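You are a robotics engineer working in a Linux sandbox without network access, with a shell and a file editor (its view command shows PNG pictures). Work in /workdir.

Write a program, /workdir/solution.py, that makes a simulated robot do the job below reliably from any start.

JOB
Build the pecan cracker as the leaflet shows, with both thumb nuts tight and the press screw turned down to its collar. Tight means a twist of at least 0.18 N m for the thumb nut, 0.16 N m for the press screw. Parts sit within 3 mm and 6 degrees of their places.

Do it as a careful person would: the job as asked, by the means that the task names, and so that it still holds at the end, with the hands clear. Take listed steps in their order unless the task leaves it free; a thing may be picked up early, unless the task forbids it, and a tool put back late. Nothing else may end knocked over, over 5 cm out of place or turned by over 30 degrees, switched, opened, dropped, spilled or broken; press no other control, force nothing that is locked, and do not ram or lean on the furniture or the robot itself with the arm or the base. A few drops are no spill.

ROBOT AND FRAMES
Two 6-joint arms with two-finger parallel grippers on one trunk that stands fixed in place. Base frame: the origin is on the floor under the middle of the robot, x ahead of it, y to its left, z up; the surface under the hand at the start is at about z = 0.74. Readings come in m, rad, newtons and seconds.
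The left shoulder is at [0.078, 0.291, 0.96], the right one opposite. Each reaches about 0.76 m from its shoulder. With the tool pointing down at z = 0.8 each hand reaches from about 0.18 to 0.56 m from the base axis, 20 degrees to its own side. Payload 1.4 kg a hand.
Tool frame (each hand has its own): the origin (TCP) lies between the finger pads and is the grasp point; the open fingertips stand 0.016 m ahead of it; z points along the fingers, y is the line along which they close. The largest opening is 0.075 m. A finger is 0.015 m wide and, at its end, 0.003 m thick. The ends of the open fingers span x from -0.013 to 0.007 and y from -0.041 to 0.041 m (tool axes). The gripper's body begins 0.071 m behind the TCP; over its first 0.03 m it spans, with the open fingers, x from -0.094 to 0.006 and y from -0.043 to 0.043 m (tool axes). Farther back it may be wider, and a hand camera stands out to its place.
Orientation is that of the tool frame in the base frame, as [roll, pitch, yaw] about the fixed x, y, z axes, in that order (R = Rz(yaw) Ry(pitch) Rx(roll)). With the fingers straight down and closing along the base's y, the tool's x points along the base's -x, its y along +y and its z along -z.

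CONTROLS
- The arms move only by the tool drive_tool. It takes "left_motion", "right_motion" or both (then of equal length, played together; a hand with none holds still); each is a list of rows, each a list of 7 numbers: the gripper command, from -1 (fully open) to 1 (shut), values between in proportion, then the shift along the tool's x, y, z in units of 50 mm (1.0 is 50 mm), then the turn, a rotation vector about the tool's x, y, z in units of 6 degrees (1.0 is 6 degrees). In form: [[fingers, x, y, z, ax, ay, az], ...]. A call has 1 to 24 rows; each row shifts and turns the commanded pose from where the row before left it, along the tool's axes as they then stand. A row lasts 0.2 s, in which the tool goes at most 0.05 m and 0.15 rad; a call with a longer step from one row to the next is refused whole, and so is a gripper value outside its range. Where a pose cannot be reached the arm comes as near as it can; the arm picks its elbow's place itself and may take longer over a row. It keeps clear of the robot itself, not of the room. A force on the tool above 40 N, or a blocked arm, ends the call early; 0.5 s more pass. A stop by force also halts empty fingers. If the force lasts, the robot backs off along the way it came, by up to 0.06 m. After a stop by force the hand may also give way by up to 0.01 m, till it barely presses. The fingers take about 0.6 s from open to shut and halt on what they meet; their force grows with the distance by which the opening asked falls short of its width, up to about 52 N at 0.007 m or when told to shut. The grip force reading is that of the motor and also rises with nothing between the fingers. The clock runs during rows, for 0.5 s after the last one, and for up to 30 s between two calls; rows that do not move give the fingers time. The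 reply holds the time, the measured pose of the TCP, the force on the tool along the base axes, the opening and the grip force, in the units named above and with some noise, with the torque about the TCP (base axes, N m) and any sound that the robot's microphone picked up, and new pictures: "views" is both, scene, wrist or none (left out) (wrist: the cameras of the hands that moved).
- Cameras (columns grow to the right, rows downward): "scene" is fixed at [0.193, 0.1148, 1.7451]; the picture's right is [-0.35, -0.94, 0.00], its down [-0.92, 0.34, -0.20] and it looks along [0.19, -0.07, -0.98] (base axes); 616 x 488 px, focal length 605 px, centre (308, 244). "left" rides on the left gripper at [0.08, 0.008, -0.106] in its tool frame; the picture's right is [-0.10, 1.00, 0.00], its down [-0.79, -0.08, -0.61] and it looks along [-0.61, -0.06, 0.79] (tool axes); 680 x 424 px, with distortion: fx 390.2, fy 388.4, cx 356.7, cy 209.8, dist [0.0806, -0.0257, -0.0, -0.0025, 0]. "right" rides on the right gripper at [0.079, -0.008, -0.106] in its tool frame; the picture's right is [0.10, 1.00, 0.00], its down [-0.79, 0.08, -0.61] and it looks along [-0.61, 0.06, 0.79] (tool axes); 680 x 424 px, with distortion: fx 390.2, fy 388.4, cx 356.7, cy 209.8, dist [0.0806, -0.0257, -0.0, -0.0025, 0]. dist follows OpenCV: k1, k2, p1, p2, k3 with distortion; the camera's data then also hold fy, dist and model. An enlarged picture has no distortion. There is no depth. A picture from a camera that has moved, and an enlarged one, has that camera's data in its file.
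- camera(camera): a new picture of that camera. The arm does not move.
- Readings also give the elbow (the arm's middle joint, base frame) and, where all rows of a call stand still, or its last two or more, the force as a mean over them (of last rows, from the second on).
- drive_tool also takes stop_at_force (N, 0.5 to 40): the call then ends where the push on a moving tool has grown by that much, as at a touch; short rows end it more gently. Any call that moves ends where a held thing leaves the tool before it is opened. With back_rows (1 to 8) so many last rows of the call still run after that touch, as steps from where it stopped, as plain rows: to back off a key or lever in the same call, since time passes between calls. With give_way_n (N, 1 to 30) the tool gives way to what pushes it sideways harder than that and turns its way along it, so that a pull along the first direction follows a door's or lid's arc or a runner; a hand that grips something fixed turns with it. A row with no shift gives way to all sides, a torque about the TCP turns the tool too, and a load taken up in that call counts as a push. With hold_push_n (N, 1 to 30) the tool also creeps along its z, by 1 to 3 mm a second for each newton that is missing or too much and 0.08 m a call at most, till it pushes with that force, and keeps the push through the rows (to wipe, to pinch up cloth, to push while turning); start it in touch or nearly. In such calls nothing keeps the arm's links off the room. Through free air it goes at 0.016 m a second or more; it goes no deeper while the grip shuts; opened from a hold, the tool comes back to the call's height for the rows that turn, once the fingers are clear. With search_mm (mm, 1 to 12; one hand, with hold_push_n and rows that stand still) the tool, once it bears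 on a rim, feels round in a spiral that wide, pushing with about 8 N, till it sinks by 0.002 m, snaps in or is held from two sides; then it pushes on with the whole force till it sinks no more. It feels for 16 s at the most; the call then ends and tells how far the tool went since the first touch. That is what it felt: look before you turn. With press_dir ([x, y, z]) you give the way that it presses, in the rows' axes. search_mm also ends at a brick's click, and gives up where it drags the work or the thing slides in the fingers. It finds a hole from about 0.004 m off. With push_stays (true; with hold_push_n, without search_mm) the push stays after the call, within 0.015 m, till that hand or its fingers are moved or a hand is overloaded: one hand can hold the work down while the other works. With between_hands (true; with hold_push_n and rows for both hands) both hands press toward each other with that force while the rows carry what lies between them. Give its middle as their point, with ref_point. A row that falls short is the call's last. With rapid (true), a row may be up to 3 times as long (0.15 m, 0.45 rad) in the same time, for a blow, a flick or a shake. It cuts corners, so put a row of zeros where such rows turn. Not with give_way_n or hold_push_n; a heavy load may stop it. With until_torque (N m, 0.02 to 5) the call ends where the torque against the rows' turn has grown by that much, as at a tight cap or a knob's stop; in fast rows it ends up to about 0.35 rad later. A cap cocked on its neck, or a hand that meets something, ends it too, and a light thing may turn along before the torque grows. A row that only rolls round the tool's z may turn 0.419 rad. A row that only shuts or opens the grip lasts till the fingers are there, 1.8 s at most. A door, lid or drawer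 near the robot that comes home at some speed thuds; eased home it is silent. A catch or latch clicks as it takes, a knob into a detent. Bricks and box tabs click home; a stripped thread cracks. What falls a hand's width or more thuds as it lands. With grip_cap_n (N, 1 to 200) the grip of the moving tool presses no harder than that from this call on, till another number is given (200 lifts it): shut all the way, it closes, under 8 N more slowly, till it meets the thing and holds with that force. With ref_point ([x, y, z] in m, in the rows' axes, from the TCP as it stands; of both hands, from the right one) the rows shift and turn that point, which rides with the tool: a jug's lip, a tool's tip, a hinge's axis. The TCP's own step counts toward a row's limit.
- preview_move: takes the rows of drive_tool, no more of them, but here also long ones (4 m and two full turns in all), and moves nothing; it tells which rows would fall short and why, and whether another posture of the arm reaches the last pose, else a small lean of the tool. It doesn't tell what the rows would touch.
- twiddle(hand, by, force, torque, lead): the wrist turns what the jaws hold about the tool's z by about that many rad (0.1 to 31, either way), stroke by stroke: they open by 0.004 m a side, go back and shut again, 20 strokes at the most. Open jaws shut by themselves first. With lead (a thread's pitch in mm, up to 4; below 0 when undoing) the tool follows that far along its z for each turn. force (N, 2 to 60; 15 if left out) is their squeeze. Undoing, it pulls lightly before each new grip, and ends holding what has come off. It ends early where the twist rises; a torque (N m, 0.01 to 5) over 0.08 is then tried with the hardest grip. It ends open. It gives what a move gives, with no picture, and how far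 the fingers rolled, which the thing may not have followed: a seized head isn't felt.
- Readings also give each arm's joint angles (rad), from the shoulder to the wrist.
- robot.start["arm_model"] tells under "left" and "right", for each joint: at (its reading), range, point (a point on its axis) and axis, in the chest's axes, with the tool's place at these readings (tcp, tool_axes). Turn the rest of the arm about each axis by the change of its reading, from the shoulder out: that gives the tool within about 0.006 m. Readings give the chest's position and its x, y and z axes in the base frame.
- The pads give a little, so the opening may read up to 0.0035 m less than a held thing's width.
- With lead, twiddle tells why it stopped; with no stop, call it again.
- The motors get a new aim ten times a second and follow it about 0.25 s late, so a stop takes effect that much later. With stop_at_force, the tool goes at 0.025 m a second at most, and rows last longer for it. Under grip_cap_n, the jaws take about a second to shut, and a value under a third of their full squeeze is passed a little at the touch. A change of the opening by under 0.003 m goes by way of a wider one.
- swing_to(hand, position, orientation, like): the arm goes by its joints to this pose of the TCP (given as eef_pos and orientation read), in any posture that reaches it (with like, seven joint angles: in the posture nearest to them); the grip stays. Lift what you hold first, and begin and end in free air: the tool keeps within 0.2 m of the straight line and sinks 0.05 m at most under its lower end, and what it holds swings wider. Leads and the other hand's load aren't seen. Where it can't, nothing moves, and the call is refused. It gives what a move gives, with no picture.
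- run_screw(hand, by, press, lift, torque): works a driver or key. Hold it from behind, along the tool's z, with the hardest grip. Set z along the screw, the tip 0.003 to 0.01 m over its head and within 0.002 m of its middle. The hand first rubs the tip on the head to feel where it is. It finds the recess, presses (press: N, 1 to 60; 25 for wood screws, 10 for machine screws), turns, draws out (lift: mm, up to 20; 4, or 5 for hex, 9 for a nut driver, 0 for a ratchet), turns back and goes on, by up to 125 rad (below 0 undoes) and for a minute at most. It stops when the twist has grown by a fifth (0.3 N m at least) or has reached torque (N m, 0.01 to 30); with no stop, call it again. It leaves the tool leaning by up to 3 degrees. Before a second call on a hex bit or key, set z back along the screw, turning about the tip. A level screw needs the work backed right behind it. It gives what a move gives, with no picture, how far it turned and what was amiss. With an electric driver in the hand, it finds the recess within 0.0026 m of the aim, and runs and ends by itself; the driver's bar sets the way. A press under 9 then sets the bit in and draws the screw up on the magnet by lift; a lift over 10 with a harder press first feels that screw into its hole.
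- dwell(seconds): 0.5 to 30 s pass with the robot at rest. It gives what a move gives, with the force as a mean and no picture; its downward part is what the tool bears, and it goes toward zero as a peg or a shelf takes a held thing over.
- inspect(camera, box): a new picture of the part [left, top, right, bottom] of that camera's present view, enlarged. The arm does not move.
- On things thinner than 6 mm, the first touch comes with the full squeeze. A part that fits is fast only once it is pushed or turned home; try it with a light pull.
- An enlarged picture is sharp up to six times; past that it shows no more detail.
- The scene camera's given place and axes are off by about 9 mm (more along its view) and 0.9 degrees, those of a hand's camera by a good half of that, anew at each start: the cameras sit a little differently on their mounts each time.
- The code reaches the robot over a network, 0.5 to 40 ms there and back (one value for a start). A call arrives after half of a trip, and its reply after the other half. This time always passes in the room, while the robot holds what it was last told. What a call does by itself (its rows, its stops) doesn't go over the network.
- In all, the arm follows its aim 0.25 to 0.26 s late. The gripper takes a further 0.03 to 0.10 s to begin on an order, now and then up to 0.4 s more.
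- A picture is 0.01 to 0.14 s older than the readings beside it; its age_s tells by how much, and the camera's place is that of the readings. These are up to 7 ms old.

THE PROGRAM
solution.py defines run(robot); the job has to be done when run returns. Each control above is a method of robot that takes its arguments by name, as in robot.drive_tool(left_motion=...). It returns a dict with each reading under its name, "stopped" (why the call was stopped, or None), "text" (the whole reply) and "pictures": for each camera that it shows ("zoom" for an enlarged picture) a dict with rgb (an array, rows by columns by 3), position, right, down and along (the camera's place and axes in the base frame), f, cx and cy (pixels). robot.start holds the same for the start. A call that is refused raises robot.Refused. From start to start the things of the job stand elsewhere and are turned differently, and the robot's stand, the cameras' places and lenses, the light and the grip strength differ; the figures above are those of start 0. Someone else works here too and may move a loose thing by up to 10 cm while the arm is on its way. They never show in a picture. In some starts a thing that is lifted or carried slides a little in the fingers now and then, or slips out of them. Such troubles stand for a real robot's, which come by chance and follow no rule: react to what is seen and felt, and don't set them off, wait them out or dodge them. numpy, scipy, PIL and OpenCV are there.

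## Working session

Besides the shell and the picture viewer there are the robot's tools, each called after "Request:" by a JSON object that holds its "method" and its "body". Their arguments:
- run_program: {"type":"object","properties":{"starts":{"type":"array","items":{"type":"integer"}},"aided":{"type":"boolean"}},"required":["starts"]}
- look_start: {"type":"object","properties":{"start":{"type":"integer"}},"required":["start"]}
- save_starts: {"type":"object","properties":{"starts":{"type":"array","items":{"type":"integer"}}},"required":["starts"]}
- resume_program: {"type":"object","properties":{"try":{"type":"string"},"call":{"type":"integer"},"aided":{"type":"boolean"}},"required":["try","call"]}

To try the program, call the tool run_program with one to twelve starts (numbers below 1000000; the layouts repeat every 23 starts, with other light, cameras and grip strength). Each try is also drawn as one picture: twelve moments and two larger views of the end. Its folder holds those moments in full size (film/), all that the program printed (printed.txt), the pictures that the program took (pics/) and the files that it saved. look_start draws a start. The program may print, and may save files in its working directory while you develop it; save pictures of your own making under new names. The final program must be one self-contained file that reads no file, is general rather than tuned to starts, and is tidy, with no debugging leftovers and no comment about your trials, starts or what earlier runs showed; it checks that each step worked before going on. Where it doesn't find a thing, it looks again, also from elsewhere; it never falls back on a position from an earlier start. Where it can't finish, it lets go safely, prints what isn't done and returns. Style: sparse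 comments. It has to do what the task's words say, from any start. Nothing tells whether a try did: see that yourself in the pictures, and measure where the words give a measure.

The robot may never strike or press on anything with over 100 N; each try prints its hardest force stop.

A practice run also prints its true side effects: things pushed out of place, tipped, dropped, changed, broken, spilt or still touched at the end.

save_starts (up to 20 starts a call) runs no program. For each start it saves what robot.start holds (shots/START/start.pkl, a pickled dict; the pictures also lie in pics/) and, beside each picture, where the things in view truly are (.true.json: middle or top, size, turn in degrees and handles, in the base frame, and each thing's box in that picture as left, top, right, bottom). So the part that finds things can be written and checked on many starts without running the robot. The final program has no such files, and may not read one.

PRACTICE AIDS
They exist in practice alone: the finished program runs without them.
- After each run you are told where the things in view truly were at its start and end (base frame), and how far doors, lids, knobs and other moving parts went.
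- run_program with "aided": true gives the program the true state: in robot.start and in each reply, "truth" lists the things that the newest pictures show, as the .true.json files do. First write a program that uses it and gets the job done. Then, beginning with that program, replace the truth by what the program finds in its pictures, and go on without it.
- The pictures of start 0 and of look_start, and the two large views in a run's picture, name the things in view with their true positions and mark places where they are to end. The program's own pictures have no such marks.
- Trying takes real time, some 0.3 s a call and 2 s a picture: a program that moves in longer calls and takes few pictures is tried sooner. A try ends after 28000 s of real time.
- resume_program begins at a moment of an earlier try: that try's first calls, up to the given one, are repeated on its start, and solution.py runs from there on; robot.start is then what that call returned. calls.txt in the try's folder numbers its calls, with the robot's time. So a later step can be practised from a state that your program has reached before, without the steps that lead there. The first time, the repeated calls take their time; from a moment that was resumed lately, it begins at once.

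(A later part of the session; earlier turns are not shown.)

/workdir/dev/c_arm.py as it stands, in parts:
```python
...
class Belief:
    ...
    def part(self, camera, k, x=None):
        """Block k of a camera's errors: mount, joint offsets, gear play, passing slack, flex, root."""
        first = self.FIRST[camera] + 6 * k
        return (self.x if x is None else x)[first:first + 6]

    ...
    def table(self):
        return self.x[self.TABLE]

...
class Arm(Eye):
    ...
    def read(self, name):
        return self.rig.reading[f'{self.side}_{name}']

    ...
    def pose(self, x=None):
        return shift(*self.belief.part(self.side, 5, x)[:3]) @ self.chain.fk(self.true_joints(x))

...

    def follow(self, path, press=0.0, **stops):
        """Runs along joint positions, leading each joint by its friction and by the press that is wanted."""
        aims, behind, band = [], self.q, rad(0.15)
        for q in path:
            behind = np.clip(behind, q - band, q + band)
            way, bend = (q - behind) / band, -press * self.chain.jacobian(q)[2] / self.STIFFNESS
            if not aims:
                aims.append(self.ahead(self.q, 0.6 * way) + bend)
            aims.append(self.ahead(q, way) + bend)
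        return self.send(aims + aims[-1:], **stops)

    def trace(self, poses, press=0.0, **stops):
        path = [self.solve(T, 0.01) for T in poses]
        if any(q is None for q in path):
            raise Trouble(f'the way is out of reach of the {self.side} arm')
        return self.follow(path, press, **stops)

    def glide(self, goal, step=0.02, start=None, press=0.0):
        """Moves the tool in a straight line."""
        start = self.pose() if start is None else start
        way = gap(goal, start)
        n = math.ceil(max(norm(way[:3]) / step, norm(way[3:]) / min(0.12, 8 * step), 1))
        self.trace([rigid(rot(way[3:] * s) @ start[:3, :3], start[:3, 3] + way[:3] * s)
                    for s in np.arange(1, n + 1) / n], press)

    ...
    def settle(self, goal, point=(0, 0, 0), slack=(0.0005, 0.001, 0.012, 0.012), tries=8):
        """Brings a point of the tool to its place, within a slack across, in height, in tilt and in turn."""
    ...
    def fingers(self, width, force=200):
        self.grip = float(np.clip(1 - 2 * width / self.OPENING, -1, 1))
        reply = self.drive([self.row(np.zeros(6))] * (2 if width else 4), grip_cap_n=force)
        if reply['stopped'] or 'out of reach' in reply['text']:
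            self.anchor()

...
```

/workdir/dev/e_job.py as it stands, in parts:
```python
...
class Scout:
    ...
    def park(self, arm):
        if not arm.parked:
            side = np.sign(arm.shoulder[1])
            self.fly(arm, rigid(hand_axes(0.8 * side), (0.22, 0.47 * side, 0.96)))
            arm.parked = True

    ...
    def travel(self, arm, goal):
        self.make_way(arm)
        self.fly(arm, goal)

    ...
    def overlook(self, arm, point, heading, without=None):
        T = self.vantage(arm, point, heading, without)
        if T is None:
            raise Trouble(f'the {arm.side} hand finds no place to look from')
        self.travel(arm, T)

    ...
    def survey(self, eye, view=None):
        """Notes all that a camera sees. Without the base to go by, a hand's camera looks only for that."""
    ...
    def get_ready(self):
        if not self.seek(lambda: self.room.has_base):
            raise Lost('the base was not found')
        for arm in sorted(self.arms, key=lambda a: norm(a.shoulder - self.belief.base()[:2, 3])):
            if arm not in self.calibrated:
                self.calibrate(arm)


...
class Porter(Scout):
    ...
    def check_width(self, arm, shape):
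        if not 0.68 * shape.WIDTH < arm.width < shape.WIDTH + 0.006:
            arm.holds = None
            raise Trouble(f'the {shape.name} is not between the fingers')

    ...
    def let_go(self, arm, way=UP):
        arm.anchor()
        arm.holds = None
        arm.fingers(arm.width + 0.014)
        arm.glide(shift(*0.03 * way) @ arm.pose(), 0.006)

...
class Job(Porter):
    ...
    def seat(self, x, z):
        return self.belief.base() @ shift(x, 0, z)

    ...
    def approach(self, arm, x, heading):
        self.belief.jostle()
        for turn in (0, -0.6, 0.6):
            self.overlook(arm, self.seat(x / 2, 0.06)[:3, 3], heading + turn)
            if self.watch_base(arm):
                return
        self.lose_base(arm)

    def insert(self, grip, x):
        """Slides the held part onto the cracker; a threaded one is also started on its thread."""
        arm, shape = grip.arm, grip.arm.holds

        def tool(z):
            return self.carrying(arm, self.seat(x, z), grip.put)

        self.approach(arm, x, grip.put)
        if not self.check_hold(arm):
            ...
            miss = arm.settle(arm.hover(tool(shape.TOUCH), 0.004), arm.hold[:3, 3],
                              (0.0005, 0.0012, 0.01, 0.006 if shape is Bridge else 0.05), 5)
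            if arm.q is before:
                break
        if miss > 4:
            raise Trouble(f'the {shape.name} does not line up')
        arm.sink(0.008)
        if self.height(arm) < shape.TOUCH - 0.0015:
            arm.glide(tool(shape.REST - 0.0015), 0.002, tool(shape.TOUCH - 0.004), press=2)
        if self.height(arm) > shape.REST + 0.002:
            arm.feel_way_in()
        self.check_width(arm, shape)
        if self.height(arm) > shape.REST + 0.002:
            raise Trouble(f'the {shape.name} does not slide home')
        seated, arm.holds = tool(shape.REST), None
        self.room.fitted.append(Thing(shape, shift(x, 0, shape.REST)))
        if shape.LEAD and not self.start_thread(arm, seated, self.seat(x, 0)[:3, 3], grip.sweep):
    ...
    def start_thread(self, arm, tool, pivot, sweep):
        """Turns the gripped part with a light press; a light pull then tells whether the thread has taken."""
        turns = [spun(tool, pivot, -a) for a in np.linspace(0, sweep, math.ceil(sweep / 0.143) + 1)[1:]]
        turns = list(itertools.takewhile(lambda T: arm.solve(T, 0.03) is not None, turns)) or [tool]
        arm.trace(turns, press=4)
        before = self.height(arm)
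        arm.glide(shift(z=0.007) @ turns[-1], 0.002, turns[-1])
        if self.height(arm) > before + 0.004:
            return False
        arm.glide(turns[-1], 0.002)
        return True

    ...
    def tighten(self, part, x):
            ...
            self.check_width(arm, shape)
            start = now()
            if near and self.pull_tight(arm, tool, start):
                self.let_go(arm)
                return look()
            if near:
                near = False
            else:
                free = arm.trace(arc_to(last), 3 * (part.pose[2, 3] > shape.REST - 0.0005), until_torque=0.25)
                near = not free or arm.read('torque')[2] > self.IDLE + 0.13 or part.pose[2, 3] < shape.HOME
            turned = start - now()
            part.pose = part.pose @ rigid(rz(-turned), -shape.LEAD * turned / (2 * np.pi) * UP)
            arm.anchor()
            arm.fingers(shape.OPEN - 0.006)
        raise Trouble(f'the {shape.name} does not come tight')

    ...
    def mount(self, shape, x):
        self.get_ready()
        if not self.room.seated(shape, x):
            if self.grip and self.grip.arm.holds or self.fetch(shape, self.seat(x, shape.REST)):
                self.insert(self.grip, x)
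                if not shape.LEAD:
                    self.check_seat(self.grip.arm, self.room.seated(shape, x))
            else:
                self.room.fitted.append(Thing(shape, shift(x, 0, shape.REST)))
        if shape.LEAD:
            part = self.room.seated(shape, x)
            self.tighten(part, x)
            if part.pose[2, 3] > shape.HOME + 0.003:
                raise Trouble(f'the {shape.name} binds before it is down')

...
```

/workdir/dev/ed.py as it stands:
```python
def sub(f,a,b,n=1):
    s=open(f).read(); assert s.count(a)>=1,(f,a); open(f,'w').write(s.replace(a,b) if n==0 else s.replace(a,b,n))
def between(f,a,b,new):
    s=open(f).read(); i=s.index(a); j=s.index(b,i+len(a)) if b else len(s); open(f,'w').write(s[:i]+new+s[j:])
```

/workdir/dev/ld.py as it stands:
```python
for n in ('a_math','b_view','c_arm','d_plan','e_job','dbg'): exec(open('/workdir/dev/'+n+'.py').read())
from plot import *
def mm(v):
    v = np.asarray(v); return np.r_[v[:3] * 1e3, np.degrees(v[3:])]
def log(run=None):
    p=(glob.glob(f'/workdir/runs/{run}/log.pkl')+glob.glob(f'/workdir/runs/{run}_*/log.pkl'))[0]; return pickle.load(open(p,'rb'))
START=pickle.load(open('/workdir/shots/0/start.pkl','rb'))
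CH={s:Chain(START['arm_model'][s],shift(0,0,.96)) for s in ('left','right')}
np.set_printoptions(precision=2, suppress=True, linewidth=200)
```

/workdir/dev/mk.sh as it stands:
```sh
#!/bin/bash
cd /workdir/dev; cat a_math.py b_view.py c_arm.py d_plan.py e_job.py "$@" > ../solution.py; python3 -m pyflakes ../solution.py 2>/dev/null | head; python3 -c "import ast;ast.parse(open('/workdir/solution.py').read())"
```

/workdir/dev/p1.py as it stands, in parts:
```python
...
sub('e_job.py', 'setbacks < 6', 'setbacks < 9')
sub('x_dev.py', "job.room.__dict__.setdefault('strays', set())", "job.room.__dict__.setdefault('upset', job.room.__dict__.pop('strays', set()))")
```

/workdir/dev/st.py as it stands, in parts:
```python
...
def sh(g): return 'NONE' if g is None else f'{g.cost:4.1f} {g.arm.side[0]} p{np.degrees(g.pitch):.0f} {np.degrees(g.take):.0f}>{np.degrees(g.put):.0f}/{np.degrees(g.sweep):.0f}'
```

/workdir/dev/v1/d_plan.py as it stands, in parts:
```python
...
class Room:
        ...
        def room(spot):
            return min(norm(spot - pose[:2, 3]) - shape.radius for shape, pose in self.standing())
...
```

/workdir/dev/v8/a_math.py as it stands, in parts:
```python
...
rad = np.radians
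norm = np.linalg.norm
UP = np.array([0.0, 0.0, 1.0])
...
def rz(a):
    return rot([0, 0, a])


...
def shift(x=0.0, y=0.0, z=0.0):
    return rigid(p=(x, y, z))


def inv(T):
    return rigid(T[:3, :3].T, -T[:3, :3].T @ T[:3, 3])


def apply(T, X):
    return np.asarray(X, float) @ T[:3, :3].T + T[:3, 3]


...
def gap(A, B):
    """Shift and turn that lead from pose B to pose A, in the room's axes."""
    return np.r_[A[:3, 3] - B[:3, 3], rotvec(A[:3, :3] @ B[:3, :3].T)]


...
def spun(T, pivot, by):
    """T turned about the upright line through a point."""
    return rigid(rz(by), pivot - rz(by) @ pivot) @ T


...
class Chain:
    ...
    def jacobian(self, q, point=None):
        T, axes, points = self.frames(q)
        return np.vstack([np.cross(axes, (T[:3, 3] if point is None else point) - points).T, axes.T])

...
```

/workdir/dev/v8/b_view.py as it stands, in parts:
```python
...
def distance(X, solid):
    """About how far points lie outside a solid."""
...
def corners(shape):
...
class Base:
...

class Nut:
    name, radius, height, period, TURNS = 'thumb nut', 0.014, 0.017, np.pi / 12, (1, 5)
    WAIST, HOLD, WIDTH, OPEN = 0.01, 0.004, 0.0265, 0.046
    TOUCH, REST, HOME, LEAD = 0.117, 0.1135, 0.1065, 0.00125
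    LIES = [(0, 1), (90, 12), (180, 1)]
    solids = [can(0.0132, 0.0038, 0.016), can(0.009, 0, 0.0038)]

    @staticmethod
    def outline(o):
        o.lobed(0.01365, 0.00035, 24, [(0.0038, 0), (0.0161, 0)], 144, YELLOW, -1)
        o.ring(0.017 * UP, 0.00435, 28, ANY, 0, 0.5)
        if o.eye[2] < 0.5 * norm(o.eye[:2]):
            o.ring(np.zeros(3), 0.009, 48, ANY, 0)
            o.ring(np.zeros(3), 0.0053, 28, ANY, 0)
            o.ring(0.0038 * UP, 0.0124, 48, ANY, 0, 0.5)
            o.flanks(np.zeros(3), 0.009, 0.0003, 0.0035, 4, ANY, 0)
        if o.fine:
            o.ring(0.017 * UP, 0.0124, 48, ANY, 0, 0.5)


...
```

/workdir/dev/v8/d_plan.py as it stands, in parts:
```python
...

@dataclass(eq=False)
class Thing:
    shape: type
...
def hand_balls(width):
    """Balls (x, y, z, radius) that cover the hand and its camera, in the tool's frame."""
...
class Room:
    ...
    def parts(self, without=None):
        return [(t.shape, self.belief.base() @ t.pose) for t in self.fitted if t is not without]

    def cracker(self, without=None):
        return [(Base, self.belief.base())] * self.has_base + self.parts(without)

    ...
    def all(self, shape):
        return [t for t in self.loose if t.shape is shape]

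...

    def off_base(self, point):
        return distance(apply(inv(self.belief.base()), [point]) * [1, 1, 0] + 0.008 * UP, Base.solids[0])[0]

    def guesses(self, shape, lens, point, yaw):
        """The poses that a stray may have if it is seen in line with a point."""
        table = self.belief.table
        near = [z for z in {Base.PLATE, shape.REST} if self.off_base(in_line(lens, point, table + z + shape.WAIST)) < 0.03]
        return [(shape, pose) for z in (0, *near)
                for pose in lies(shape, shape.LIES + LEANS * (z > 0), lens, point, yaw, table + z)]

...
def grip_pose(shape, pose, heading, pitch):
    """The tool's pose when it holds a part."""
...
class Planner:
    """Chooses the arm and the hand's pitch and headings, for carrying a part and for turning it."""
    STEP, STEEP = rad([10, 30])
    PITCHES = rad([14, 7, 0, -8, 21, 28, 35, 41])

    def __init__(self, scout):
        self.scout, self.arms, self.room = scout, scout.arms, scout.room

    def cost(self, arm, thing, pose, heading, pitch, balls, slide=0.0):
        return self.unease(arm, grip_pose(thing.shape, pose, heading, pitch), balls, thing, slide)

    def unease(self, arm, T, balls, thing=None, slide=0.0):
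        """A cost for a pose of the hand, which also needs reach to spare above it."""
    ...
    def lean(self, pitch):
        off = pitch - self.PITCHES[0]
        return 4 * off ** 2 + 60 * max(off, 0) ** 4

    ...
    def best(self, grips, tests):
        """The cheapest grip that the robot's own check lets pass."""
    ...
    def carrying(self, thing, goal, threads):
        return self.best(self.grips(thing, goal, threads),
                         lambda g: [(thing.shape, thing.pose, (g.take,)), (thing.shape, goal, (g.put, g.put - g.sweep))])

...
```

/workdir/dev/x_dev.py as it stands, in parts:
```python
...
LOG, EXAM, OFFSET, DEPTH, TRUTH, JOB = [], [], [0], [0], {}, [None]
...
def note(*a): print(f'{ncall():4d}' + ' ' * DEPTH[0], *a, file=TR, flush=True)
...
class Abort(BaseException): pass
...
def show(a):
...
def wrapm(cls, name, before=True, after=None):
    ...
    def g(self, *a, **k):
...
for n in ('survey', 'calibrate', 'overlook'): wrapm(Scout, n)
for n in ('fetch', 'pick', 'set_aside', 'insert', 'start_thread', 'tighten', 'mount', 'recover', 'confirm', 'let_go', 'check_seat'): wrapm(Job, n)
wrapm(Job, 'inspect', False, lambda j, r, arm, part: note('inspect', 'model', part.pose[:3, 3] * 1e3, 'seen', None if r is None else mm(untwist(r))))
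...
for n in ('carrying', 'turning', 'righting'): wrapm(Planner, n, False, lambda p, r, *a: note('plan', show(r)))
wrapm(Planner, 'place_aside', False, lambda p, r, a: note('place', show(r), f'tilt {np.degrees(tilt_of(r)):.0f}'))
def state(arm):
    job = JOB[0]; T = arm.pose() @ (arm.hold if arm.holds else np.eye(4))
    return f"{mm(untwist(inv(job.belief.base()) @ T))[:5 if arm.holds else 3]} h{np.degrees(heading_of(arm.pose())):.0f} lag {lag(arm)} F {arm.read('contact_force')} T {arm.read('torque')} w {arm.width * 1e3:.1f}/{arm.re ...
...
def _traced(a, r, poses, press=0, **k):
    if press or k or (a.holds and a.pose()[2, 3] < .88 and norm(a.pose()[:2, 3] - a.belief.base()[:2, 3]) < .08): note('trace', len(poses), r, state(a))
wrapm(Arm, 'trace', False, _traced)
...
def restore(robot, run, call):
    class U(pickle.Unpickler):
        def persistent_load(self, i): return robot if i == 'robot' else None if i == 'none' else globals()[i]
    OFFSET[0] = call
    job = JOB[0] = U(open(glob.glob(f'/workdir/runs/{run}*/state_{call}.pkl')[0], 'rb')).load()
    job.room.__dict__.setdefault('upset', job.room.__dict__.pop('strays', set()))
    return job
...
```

```bash
cd /workdir/dev; mkdir -p v9; cp [a-e]_*.py v9/; grep -n "press" [c-e]_*.py | cut -c1-170; cat y_drop.py | tail -20; python3 - <<'E'
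exec(open('/workdir/dev/ed.py').read())
sub('b_view.py','''class Nut:
''','''class Post:
    """Where the base is gripped to draw it over the table."""
    name, WAIST, HOLD, WIDTH, OPEN = 'post', 0.055, 0.05, 0.015, 0.044


class Nut:
''')
sub('c_arm.py','''    def follow(self, path, press=0.0, **stops):
        """Runs along joint positions, leading each joint by its friction and by the press that is wanted."""''',
'''    def follow(self, path, force=(0, 0, 0), **stops):
        """Runs along joint positions, leading each joint by its friction and by the force that is wanted."""''')
sub('c_arm.py','-press * self.chain.jacobian(q)[2] / self.STIFFNESS','force @ self.chain.jacobian(q)[:3] / self.STIFFNESS')
sub('c_arm.py','def trace(self, poses, press=0.0, **stops)','def trace(self, poses, force=(0, 0, 0), **stops)')
sub('c_arm.py','self.follow(path, press, **stops)','self.follow(path, force, **stops)')
sub('c_arm.py','start=None, press=0.0)','start=None, force=(0, 0, 0))')
sub('c_arm.py','/ n], press)','/ n], force)')
sub('e_job.py','press=2)','-2 * UP)')
sub('e_job.py','arm.trace(turns, press=4)','arm.trace(turns, -4 * UP)')
sub('e_job.py','3 * (part.pose[2, 3] > shape.REST - 0.0005)','-3 * UP * (part.pose[2, 3] > shape.REST - 0.0005)')
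sub('x_dev.py','if press or k or','if np.any(press) or k or')
sub('d_plan.py','''        return [(Base, self.belief.base())] * self.has_base + self.parts(without)''',
'''        return [] if without is Base else [(Base, self.belief.base())] * self.has_base + self.parts(without)''')
sub('d_plan.py','''    def guesses(self''','''    def margins(self, base):
        """How far each loose thing would be from the base's plate, if that stood elsewhere."""
        return np.array([distance(apply(inv(base) @ t.pose, corners(t.shape)) * [1, 1, 0], Base.solids[0]).min()
                         for t in self.loose])

    def guesses(self''')
open('d_plan.py','a').write('''
    def stretch(self, base):
        """How far the nearer arm has to reach for the farthest seat."""
        return max(min(norm(apply(base, [x, 0, 0])[:2] - arm.shoulder) for arm in self.arms)
                   for x in (-Base.POST, 0, Base.POST))

    def hauls(self, base, x):
        """The free ways along which a post can draw the base, which may swing round behind it; each with a cost."""
        least, axis = np.minimum(self.room.margins(base) - 0.001, 0.02), base[:3, 0] * np.sign(x)
        for skew in rad(np.arange(-90, 91, 10)):
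            for length in np.arange(0.01, 0.17, 0.01):
                way = length * rz(skew) @ axis
                swing = skew - 2 * math.atan(math.tan(skew / 2) * math.exp(-length / (2 * Base.POST)))
                ends = [shift(*way) @ spun(base, apply(base, [x, 0, 0]), a) for a in (0, swing)]
                if any(np.any(self.room.margins(end) < least) for end in ends):
                    break
                stretch = np.mean([self.stretch(end) for end in ends])
                if stretch < self.stretch(base) - 0.025:
                    yield 100 * max(stretch - self.EASY, 0) + 20 * length + 2 * skew ** 2, way

    def hauling(self):
        """A grip on a post, that post's place on the base and the way to draw it; None if there is none."""
        base, balls, plans = self.room.belief.base(), hand_balls(Post.OPEN), {}
        for arm in self.arms:
            x = min(-Base.POST, Base.POST, key=lambda x: norm(apply(base, [x, 0, 0])[:2] - arm.shoulder))
            post = base @ shift(x)
            for cost, way in sorted(self.hauls(base, x), key=lambda haul: haul[0])[:12]:
                for pitch, heading in itertools.product(self.PITCHES, math.atan2(-way[1], -way[0]) + rad([0, -30, 30])):
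                    T = grip_pose(Post, post, heading, pitch)
                    more = self.unease(arm, T, balls) + self.lean(pitch)
                    more += sum(self.unease(arm, shift(*s * way) @ T, balls, Base) for s in (0.5, 1))
                    plans[Grip(cost + more / 3, arm, pitch, heading, heading)] = x, way
        grip = self.best(plans, lambda g: [(Post, base @ shift(plans[g][0]), (g.take,))])
        return grip and (grip, *plans[grip])
''')
sub('d_plan.py','''@dataclass
class Grip''','''@dataclass(eq=False)
class Grip''')
sub('d_plan.py','''    STEP, STEEP = rad([10, 30])
''','''    STEP, STEEP = rad([10, 30])
    EASY, FAR = 0.5, 0.54
''')
sub('e_job.py','''    def insert(self, grip, x):''','''    def draw_near(self):
        """Slides a base that stands at the end of the arms' reach toward the robot, pulling as lightly as will do."""
        middle = self.seat(0, 0)[:3, 3]
        arm = min(self.arms, key=lambda a: norm(a.shoulder - middle[:2]))
        self.overlook(arm, middle - [0.12, 0, 0], 0)
        self.survey(arm)
        if not (plan := self.planner.hauling()):
            return
        grip, x, way = plan
        arm, along, pull = grip.arm, way / norm(way), 4.0
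        arm.fingers(Post.OPEN)
        self.approach(arm, x, grip.take)
        tool = grip_pose(Post, self.seat(x, 0), grip.take, grip.pitch)
        self.travel(arm, shift(z=0.03) @ tool)
        arm.glide(tool, 0.006)
        arm.settle(tool, slack=(0.0015, 0.003, 0.02, 0.06), tries=3)
        arm.fingers(0)
        self.check_width(arm, Post)
        start, gone, self.room.has_base = arm.pose(), 0.0, False
        while gone < norm(way) - 0.01 and pull < 25:
            arm.glide(shift(*(gone + 0.015) * along) @ start, 0.003, shift(*gone * along) @ start, pull * along)
            before, gone = gone, gap(arm.pose(), start)[:3] @ along
            pull += 2 * (gone < before + 0.009)
        self.let_go(arm)
        self.overlook(arm, middle + gone * along, grip.take)
        self.survey(arm)

    def insert(self, grip, x):''')
sub('e_job.py','''        self.get_ready()
        if not self.room.seated''','''        self.get_ready()
        if not shape.LEAD and self.planner.stretch(self.belief.base()) > Planner.FAR and shape not in self.room.upset:
            self.draw_near()
            self.get_ready()
        if not self.room.seated''')
sub('x_dev.py',"'let_go', 'check_seat')","'let_go', 'check_seat', 'draw_near')")
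sub('x_dev.py',"wrapm(Planner, 'place_aside'","wrapm(Planner, 'hauling', False, lambda p, r: note('plan', show(r), r and r[2] * 1e3))\nwrapm(Planner, 'place_aside'")
E
cat > t58.py <<'E'
exec(open('/workdir/dev/st.py').read())
import time
for run,c in (('043_start17',55),('043_start17',109)):
    j=state(run,c); room=j.room; P=j.planner
    print([(t.shape.__name__,t.pose[:3,3]) for t in room.loose], P.stretch(j.belief.base()))
    t=time.time(); g,x,way=P.hauling(); print(sh(g),x,way*1e3,P.stretch(shift(*way)@j.belief.base()),room.margins(shift(*way)@j.belief.base())*1e3,time.time()-t)
E
python3 t58.py
cat > y_haul.py <<'E'
def run(robot):
    job = restore(robot, '043_start17', 55)
    try:
        job.draw_near(); job.get_ready()
        for arm in job.arms: job.park(arm)
    finally:
        pickle.dump(dict(log=LOG, exam=EXAM), open('log.pkl', 'wb'))
E
./mk.sh x_dev.py y_haul.py
```

```text
c_arm.py:254:    def follow(self, path, press=0.0, **stops):
c_arm.py:255:        """Runs along joint positions, leading each joint by its friction and by the press that is wanted."""
c_arm.py:259:            way, bend = (q - behind) / band, -press * self.chain.jacobian(q)[2] / self.STIFFNESS
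c_arm.py:265:    def trace(self, poses, press=0.0, **stops):
c_arm.py:269:        return self.follow(path, press, **stops)
c_arm.py:271:    def glide(self, goal, step=0.02, start=None, press=0.0):
c_arm.py:277:                    for s in np.arange(1, n + 1) / n], press)
c_arm.py:349:        """Lets the robot press down and feel round, for a part that has caught on an edge."""
c_arm.py:351:        self.drive([self.row(np.zeros(6))] * 4, hold_push_n=10, search_mm=3, press_dir=(-self.pose()[2, :3]).tolist())
e_job.py:384:             ('the press screw down to its collar', Screw, 0)]
e_job.py:433:            arm.glide(tool(shape.REST - 0.0015), 0.002, tool(shape.TOUCH - 0.004), press=2)
e_job.py:447:        """Turns the gripped part with a light press; a light pull then tells whether the thread has taken."""
e_job.py:450:        arm.trace(turns, press=4)
    note('DROP', arm.holds.__name__, (arm.pose() @ arm.hold)[:3, 3] * 1e3)
    arm.fingers(0.06); arm.fingers(0)
    job.check_width(arm, arm.holds)
_insert = Job.insert
def _ins(job, grip, x):
    arm, shape = grip.arm, grip.arm.holds
    todo = DROPS.get((shape, round(x, 2)), [])
    if todo:
        kind, a, b = todo.pop(0)
        if kind == 'table':
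            spot = job.room.free_spots()[0]
            job.travel(arm, raised(arm, rigid(hand_axes(bearing(arm, spot) + b, grip.pitch + rad(a)), spot), job.ceiling(arm)))
        else:
            job.approach(arm, x, grip.put); job.check_hold(arm)
            T = job.carrying(arm, job.seat(x, shape.TOUCH + b) @ shift(*a), grip.put)
            job.travel(arm, T); arm.settle(T, tries=3)
        drop(job, arm)
    return _insert(job, grip, x)
Job.insert = _ins
Job.tighten = lambda job, part, x: setattr(part, 'pose', shift(x, 0, part.shape.HOME))
[('Bridge', array([0.5 , 0.38, 0.74])), ('Screw', array([0.54, 0.11, 0.74])), ('Block', array([ 0.51, -0.14,  0.74])), ('Nut', array([0.33, 0.05, 0.74])), ('Cup', array([0.43, 0.12, 0.74])), ('Nut', array([ 0.32, -0.04,  0.74]))] 0.6276152530162935
 6.4 r p28 43>43/0 -0.06 [-107.08  -25.17    0.  ] 0.5296348371932944 [326.7   63.93  36.3   58.25  99.38  26.08] 2.273622751235962
[('Bridge', array([0.5 , 0.38, 0.74])), ('Screw', array([0.54, 0.11, 0.74])), ('Block', array([ 0.51, -0.14,  0.74])), ('Nut', array([0.33, 0.05, 0.74])), ('Nut', array([ 0.32, -0.04,  0.74]))] 0.6277809419908679
 6.6 r p28 14>14/0 -0.06 [-106.9   -25.91    0.  ] 0.5309949258099009 [325.71  62.94  36.6   58.96  27.17] 2.1836485862731934
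```

Request:
{"method": "resume_program", "body": {"try": "043_start17", "call": 55, "aided": true}}

```text
start 17: the program ran to its end; ended at 151 s after 31 calls; force stops 0; side effects: none; picture: runs/044_start17/film.png
truly, at the start (base frame, m): cracker base middle [0.55, -0.009, 0.798], turned -167.0 degrees; anvil cup middle [0.425, 0.119, 0.753], turned -55.0 degrees; cracker bridge middle [0.517, 0.382, 0.752], turned -11.0 degrees; thumb nut middle [0.309, -0.033, 0.748], turned 169.0 degrees; thumb nut middle [0.322, 0.058, 0.748], turned 14.0 degrees; press screw middle [0.538, 0.117, 0.777], turned 175.0 degrees; oak block middle [0.505, -0.14, 0.76], turned -90.0 degrees
truly, at the end (base frame, m): cracker base middle [0.451, -0.043, 0.798], turned -173.0 degrees; anvil cup middle [0.425, 0.119, 0.753], turned -55.0 degrees; cracker bridge middle [0.517, 0.382, 0.752], turned -11.0 degrees; thumb nut middle [0.309, -0.033, 0.748], turned 169.0 degrees; thumb nut middle [0.322, 0.058, 0.748], turned 14.0 degrees; press screw middle [0.538, 0.117, 0.777], turned 175.0 degrees
```

```bash
cd /workdir/dev; sed -E 's/ +/ /g' ../runs/044_start17/trace.txt | cut -c1-200; cat > t59.py <<'E'
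exec(open('ld.py').read())
import sys
L=log(sys.argv[1])['log']
for i,e in enumerate(L):
    for t in e['r'].get('truth',[]):
        if t['name']=='cracker base' and max(e['r'][s+'_gripper_force'] for s in('left','right'))>20 and i<int(sys.argv[2]): print(i+1,t['centre'],t['yaw'],t['tilt'])
E
python3 t59.py 044 100
```

```text
 55 draw_near
 55 overlook right . 0
 58 survey right
 60 plan Grip(6.4 right p28 take43 put43 sw0),-0.060,. [-107.08 -25.17 0. ]
 61 overlook right . 0.754
 63 sight right 0.95/239 True n1 [ 0.42 0.28 -0.24 0.02 -0.09 -0.23] | cracker base err [ 6.76 3. -0.37] tilt 0 yaw 0.0
 66 settle 1.0 [-0.32 -1.46 -0.78 -0.2 0.24 -0.18]
 67 shut 200 0.0146 55.1
 68 trace 6 True [-68.05 -1.99 65.95] h43 lag [ 1.25 -2.34 1.85 7.32 -0.19 1.74] F [15.8, 4.7, -5.5] T [0.14, 0.58, 0.29] w 14.6/55.2
 69 trace 6 True [-71.69 -2.19 65.58] h43 lag [ 1.54 -2.41 2.94 9.13 -0.78 1.94] F [17.1, 4.6, -0.7] T [0.02, 0.56, 0.24] w 14.6/55.1
 70 trace 5 True [-80.41 -2.57 65.85] h43 lag [ 1.56 -1.55 2.52 11.39 -1.8 1.7 ] F [15.8, 5.5, -3.5] T [0.26, 0.13, 0.21] w 14.6/55.2
 71 trace 6 True [-93.9 -4.15 65.94] h43 lag [ 1.82 -0.95 2.74 12.88 -2.76 2.19] F [17.2, 3.5, -2.2] T [0.09, -0.03, 0.11] w 14.6/55.0
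 72 trace 6 True [-107.78 -5.31 66.31] h43 lag [ 1.94 -0.75 2.64 12.8 -2.46 2.22] F [15.4, 3.8, 0.5] T [0.14, 0.2, 0.17] w 14.6/54.7
 73 trace 6 True [-119.17 -5.99 66.47] h43 lag [ 2.1 -1.11 3.48 12.29 -2.6 2.3 ] F [17.0, 4.6, 0.9] T [0.07, 0.3, 0.16] w 14.6/54.6
 74 trace 5 True [-130.79 -6.23 66.8 ] h42 lag [ 2.07 -0.87 3.21 12.52 -2.93 1.96] F [16.4, 2.5, 0.2] T [0.15, 0.26, 0.1] w 14.6/55.0
 75 trace 5 True [-140.85 -6.71 66.92] h42 lag [ 2.22 -0.95 3.44 12.54 -3.05 2.02] F [15.4, 2.7, 0.0] T [0.11, 0.1, 0.08] w 14.6/54.6
 76 trace 6 True [-151.78 -7.11 67.24] h42 lag [ 2.21 -0.7 3.2 12.54 -3.15 1.96] F [16.4, 3.2, -0.2] T [0.14, 0.3, 0.12] w 14.6/55.2
 77 trace 5 True [-161.94 -7.46 67.26] h42 lag [ 2.32 -0.62 3.07 12.85 -3.24 1.9 ] F [15.8, 2.6, -0.6] T [0.09, 0.25, 0.07] w 14.6/55.0
 78 trace 6 True [-172.11 -7.55 67.73] h42 lag [ 2.31 -0.56 3.24 12.51 -3.45 1.78] F [16.5, 3.4, -0.4] T [0.07, 0.32, 0.03] w 14.6/55.0
 78 let_go right
 81 overlook right . 0.754
 83 survey right
 85 sight right 0.97/224 True n1 [ 4.23 -1.89 2.02 -0.1 0.02 -0.48] | cracker base err [ 8.39 1.8 -0.53] tilt 0 yaw 0.6
12 [0.55, -0.009, 0.798] -167.0 0
13 [0.55, -0.009, 0.798] -167.0 0
14 [0.547, -0.01, 0.798] -168.0 0
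15 [0.539, -0.014, 0.798] -169.0 0
16 [0.527, -0.019, 0.798] -170.0 0
17 [0.514, -0.024, 0.798] -170.0 0
18 [0.503, -0.027, 0.798] -171.0 0
19 [0.492, -0.031, 0.798] -172.0 0
20 [0.482, -0.034, 0.798] -172.0 0
21 [0.471, -0.037, 0.798] -172.0 0
22 [0.461, -0.04, 0.798] -172.0 0
23 [0.451, -0.043, 0.798] -173.0 0
24 [0.451, -0.043, 0.798] -173.0 0
```

View /workdir/runs/044_start17/film.png

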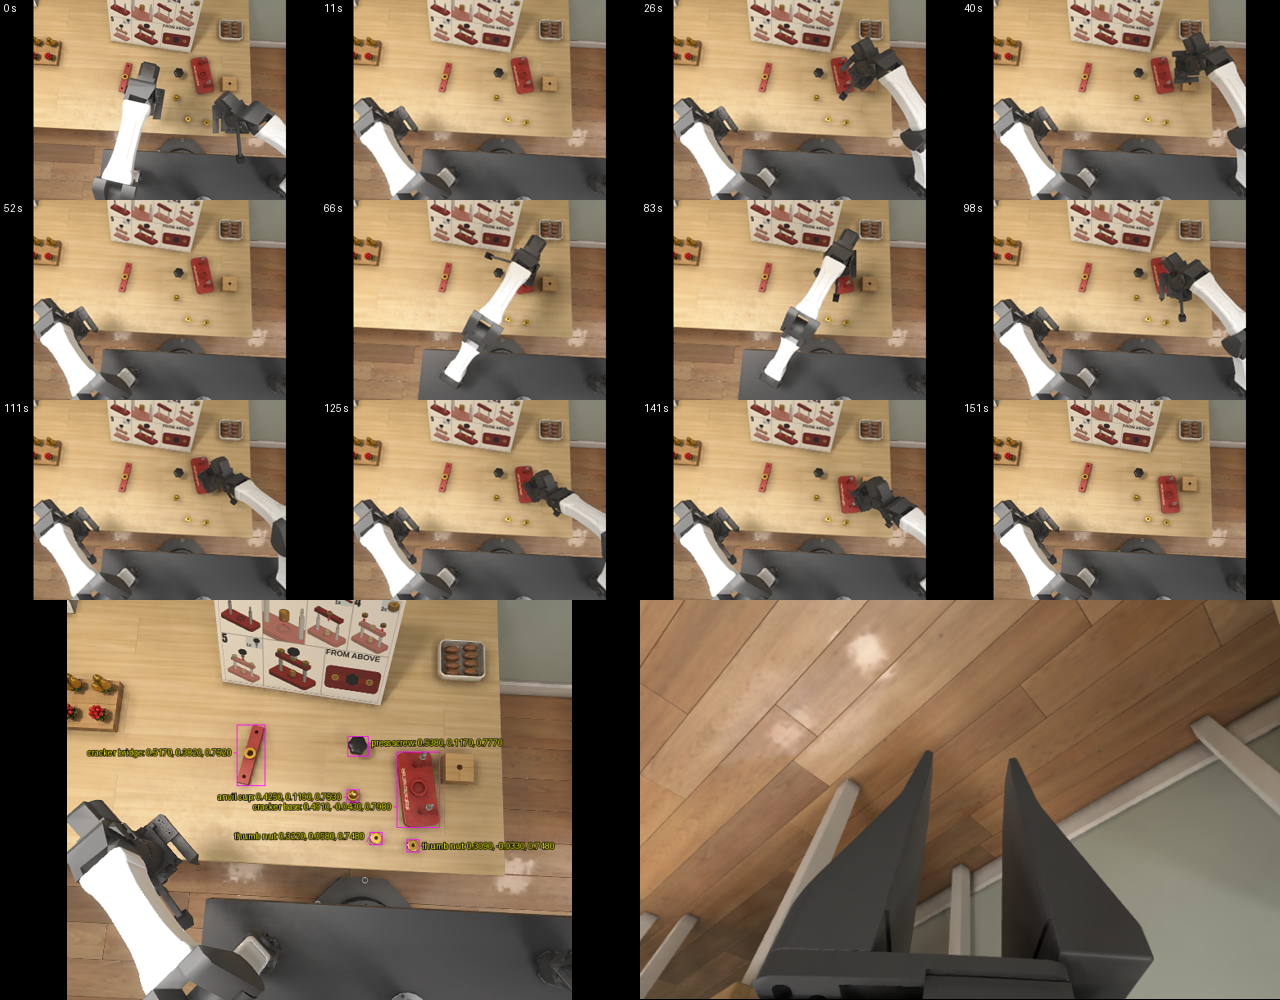

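```bash
cd /workdir/dev; python3 - <<'E'
exec(open('/workdir/dev/ed.py').read())
between('d_plan.py','    def off_base(self','    def guesses(self','''    def off_base(self, points, base=None):
        """How far some points keep from the base's plate, seen from above."""
        points = apply(inv(self.belief.base() if base is None else base), np.atleast_2d(points))
        return distance(points * [1, 1, 0] + 0.008 * UP, Base.solids[0]).min()

    def margins(self, base):
        return np.array([self.off_base(apply(t.pose, corners(t.shape)), base) for t in self.loose])

''')
between('d_plan.py','    def hauls(self','    def hauling(self','''    def hauls(self, base, x):
        """The free ways along which a post can draw the base, which sways and swings round behind it; with costs."""
        least, axis = np.minimum(self.room.margins(base) - 0.006, 0.02), base[:3, 0] * np.sign(x)
        for skew in rad(np.arange(-90, 91, 10)):
            for length in np.arange(1, 17) / 100:
                way, sway = length * rz(skew) @ axis, math.copysign(min(1.5 * length, 0.12), skew)
                swing = skew - 2 * math.atan(math.tan(skew / 2) * math.exp(-length / (2 * Base.POST)))
                ends = [shift(*way) @ spun(base, apply(base, [x, 0, 0]), a) for a in (-sway, swing + sway)]
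                if any(np.any(self.room.margins(end) < least) for end in ends):
                    break
                stretch = np.mean([self.stretch(end) for end in ends])
                if stretch < self.stretch(base) - 0.02:
                    yield 100 * max(stretch - self.EASY, 0) + 15 * length + 3 * (length > 0.055) + 2 * skew ** 2, way

''')
sub('d_plan.py','''                for pitch, heading in itertools.product(self.PITCHES, math.atan2(-way[1], -way[0]) + rad([0, -30, 30])):
                    T = grip_pose(Post, post, heading, pitch)
                    more = self.unease(arm, T, balls) + self.lean(pitch)
''','''                for pitch, turn in itertools.product(self.PITCHES, (0, -0.5, 0.5)):
                    heading = math.atan2(-way[1], -way[0]) + turn
                    T = grip_pose(Post, post, heading, pitch)
                    more = self.unease(arm, T, balls) + self.lean(pitch) + 8 * turn ** 2
''')
E
cat > t58.py <<'E'
exec(open('/workdir/dev/st.py').read())
import time,re
for run in ('043_start17','032_start8','032_start10','043_start19'):
  for c in sorted(int(re.findall(r'state_(\d+)',p)[0]) for p in glob.glob(f'/workdir/runs/{run}/state_*.pkl'))[0:3:2]:
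    j=state(run,c); room=j.room; P=j.planner
    print(run,c,[(t.shape.__name__,t.pose[:2,3]) for t in room.loose], P.stretch(j.belief.base()))
    t=time.time(); r=P.hauling()
    if not r: print(None); continue
    g,x,way=r; print('   ',sh(g),x,way*1e3,P.stretch(shift(*way)@j.belief.base()),room.margins(shift(*way)@j.belief.base())*1e3,time.time()-t)
    j.belief.x[72:74]+=way[:2]*(1-0.008/norm(way))
    print('   ',[sh(P.carrying(t,j.seat(x,t.shape.REST),t.shape.LEAD)) for s in (Cup,Bridge,Nut,Screw) for t in room.all(s) for x in ((-.06,.06) if s is Nut else (0,))])
E
python3 t58.py
```

```text
043_start17 55 [('Bridge', array([0.5 , 0.38])), ('Screw', array([0.54, 0.11])), ('Block', array([ 0.51, -0.14])), ('Nut', array([0.33, 0.05])), ('Cup', array([0.43, 0.12])), ('Nut', array([ 0.32, -0.04]))] 0.6276152530162935
     8.6 r p28 3>3/0 -0.06 [-109.83   -6.2     0.  ] 0.5363214367189245 [308.35  46.02  55.4   39.75  80.28  27.75] 2.302035331726074
    [' 6.7 l p21 -6>12/0', ' 2.2 l p21 80>-76/0', ' 2.7 r p14 93>129/180', ' 7.2 l p35 -62>7/90', ' 3.7 l p7 -132>46/180', ' 8.2 r p35 86>84/90', ' 5.1 l p28 325>12/90']
043_start17 109 [('Bridge', array([0.5 , 0.38])), ('Screw', array([0.54, 0.11])), ('Block', array([ 0.51, -0.14])), ('Nut', array([0.33, 0.05])), ('Nut', array([ 0.32, -0.04]))] 0.6277809419908679
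     8.7 r p28 4>4/0 -0.06 [-109.78   -6.95    0.  ] 0.5367589203061874 [307.39  45.    55.7   40.43  28.84] 2.127209186553955
    [' 2.2 l p21 80>-76/0', ' 2.7 r p14 93>129/180', ' 7.2 l p35 -62>7/90', ' 3.7 r p14 96>129/180', ' 8.2 l p35 -72>7/90', ' 5.1 l p28 325>12/90']
032_start8 56 [('Nut', array([ 0.37, -0.03])), ('Nut', array([ 0.26, -0.23])), ('Screw', array([ 0.34, -0.1 ])), ('Block', array([ 0.39, -0.12])), ('Bridge', array([0.5 , 0.31])), ('Cup', array([0.45, 0.42]))] 0.5581920180360196
     3.2 l p28 -43>-43/0 -0.06 [-36.59  34.08   0.  ] 0.5133723580995446 [ 88.6  295.31 143.99  97.65 123.6  231.32] 2.2334625720977783
    [' 6.2 l p14 17>41/0', ' 2.3 l p21 82>29/0', ' 4.2 l p0 53>64/180', ' 7.5 l p28 -97>28/120', ' 3.0 l p28 -79>64/180', ' 5.2 l p28 -79>28/120', ' 3.7 l p21 298>31/120']
032_start8 90 [('Nut', array([ 0.37, -0.03])), ('Nut', array([ 0.26, -0.23])), ('Screw', array([ 0.34, -0.1 ])), ('Block', array([ 0.39, -0.12])), ('Bridge', array([0.5 , 0.31]))] 0.5581920180360196
     3.2 l p28 -43>-43/0 -0.06 [-36.59  34.08   0.  ] 0.5133723580995446 [ 88.6  295.31 143.99  97.65 123.6 ] 2.202868938446045
    [' 2.2 l p21 82>29/0', ' 4.2 l p0 53>64/180', ' 7.5 l p28 -97>28/120', ' 3.0 l p28 -79>64/180', ' 5.2 l p28 -79>28/120', ' 3.7 l p21 298>31/120']
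032_start10 53 [('Nut', array([ 0.22, -0.13])), ('Nut', array([ 0.31, -0.06])), ('Screw', array([ 0.54, -0.09])), ('Block', array([ 0.45, -0.14])), ('Bridge', array([0.46, 0.23])), ('Cup', array([0.33, 0.15]))] 0.5832232173366866
     5.2 l p28 -25>-25/0 -0.06 [-45.39  20.97   0.  ] 0.5334492139604937 [224.09 118.58  53.91  96.33  40.93  56.63] 2.3217272758483887
    [' 6.8 l p21 -39>-21/0', ' 2.3 l p21 -20>-94/0', ' 4.1 l p14 -89>58/180', ' 8.8 l p35 -89>10/90', ' 2.2 l p14 -66>58/180', ' 6.9 l p35 -66>10/90', ' 8.4 r p41 21>80/90']
032_start10 88 [('Nut', array([ 0.22, -0.13])), ('Nut', array([ 0.31, -0.06])), ('Screw', array([ 0.54, -0.09])), ('Block', array([ 0.45, -0.14])), ('Bridge', array([0.46, 0.23]))] 0.5832232173366866
     5.1 l p28 -25>-25/0 -0.06 [-45.39  20.97   0.  ] 0.5334492139604937 [224.09 118.58  53.91  96.33  40.93] 2.07470703125
    [' 2.3 l p21 -20>-94/0', ' 4.0 l p14 -89>58/180', ' 8.8 l p35 -89>10/90', ' 2.2 l p14 -66>58/180', ' 6.9 l p35 -66>10/90', ' 8.4 r p41 21>80/90']
043_start19 80 [('Block', array([ 0.45, -0.29])), ('Bridge', array([0.36, 0.24])), ('Nut', array([ 0.41, -0.23])), ('Cup', array([0.38, 0.03])), ('Nut', array([ 0.31, -0.18]))] 0.5157558821804629
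     1.6 r p28 5>5/0 -0.06 [-29.9   -2.42   0.  ] 0.4872082399058174 [ 87.83 294.06  58.82  90.58  44.68] 1.851560354232788
    [' 5.7 r p21 45>5/0', ' 3.7 l p35 -71>-63/0', ' 5.1 r p28 -59>118/180', ' 6.4 r p28 -59>83/120', ' 2.7 r p14 106>118/180', ' 4.4 r p21 46>83/120']
043_start19 129 [('Block', array([ 0.45, -0.29])), ('Bridge', array([0.36, 0.24])), ('Nut', array([ 0.41, -0.23])), ('Nut', array([ 0.31, -0.18]))] 0.5146691392758678
     1.6 r p28 5>5/0 -0.06 [-29.91  -2.36   0.  ] 0.486153663534016 [ 88.35 293.61  59.39  43.61] 1.832122564315796
    [' 3.8 l p35 -71>-63/0', ' 5.2 r p28 -59>119/180', ' 6.6 r p28 -59>83/120', ' 2.8 r p14 106>119/180', ' 4.5 r p21 46>83/120']
```

```bash
cd /workdir/dev; for s in 16 18 19; do echo == $s; grep "TROUBLE\|pull True\|feel_way" ../runs/043_start$s/trace.txt | cut -c1-120; done
```

```text
== 16
 100    TROUBLE the bridge is not where it was
 307   pull True [0.3, 0.29, 0.33, 0.43]
 504   pull True [0.39, 0.45]
 712   pull True [0.26, 0.36, 0.63]
== 18
 119     TROUBLE the left arm was stopped in row 6 (left hand): the held thing left the tool; the commanded pose is now 
 144     TROUBLE the left arm was stopped in row 2 (left hand): the held thing left the tool; the commanded pose is now 
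 190   feel_way_in [-0.74  0.1  90.76  0.54  0.24] h-61 lag [-0.05 -0.41 -0.03 -0.14 -0.01 -0.01] F [-0.7, 0.0, -1.2] T 
 254   TROUBLE the thumb nut does not line up
 404   pull True [0.31, 0.47]
 459   TROUBLE the thread of the thumb nut has not taken
 609   pull True [0.26, 0.39, 0.59]
 846   pull True [0.28, 0.44]
== 19
  53   TROUBLE the base is not where it was
 354   pull True [0.19, 0.38, 0.28, 0.32, 0.32, 0.33, 0.37, 0.42]
 546    TROUBLE the right arm was stopped in row 15 (right hand): the held thing left the tool; the commanded pose is no
 569   pull True [0.43]
 728   pull True [0.36, 0.49]
```

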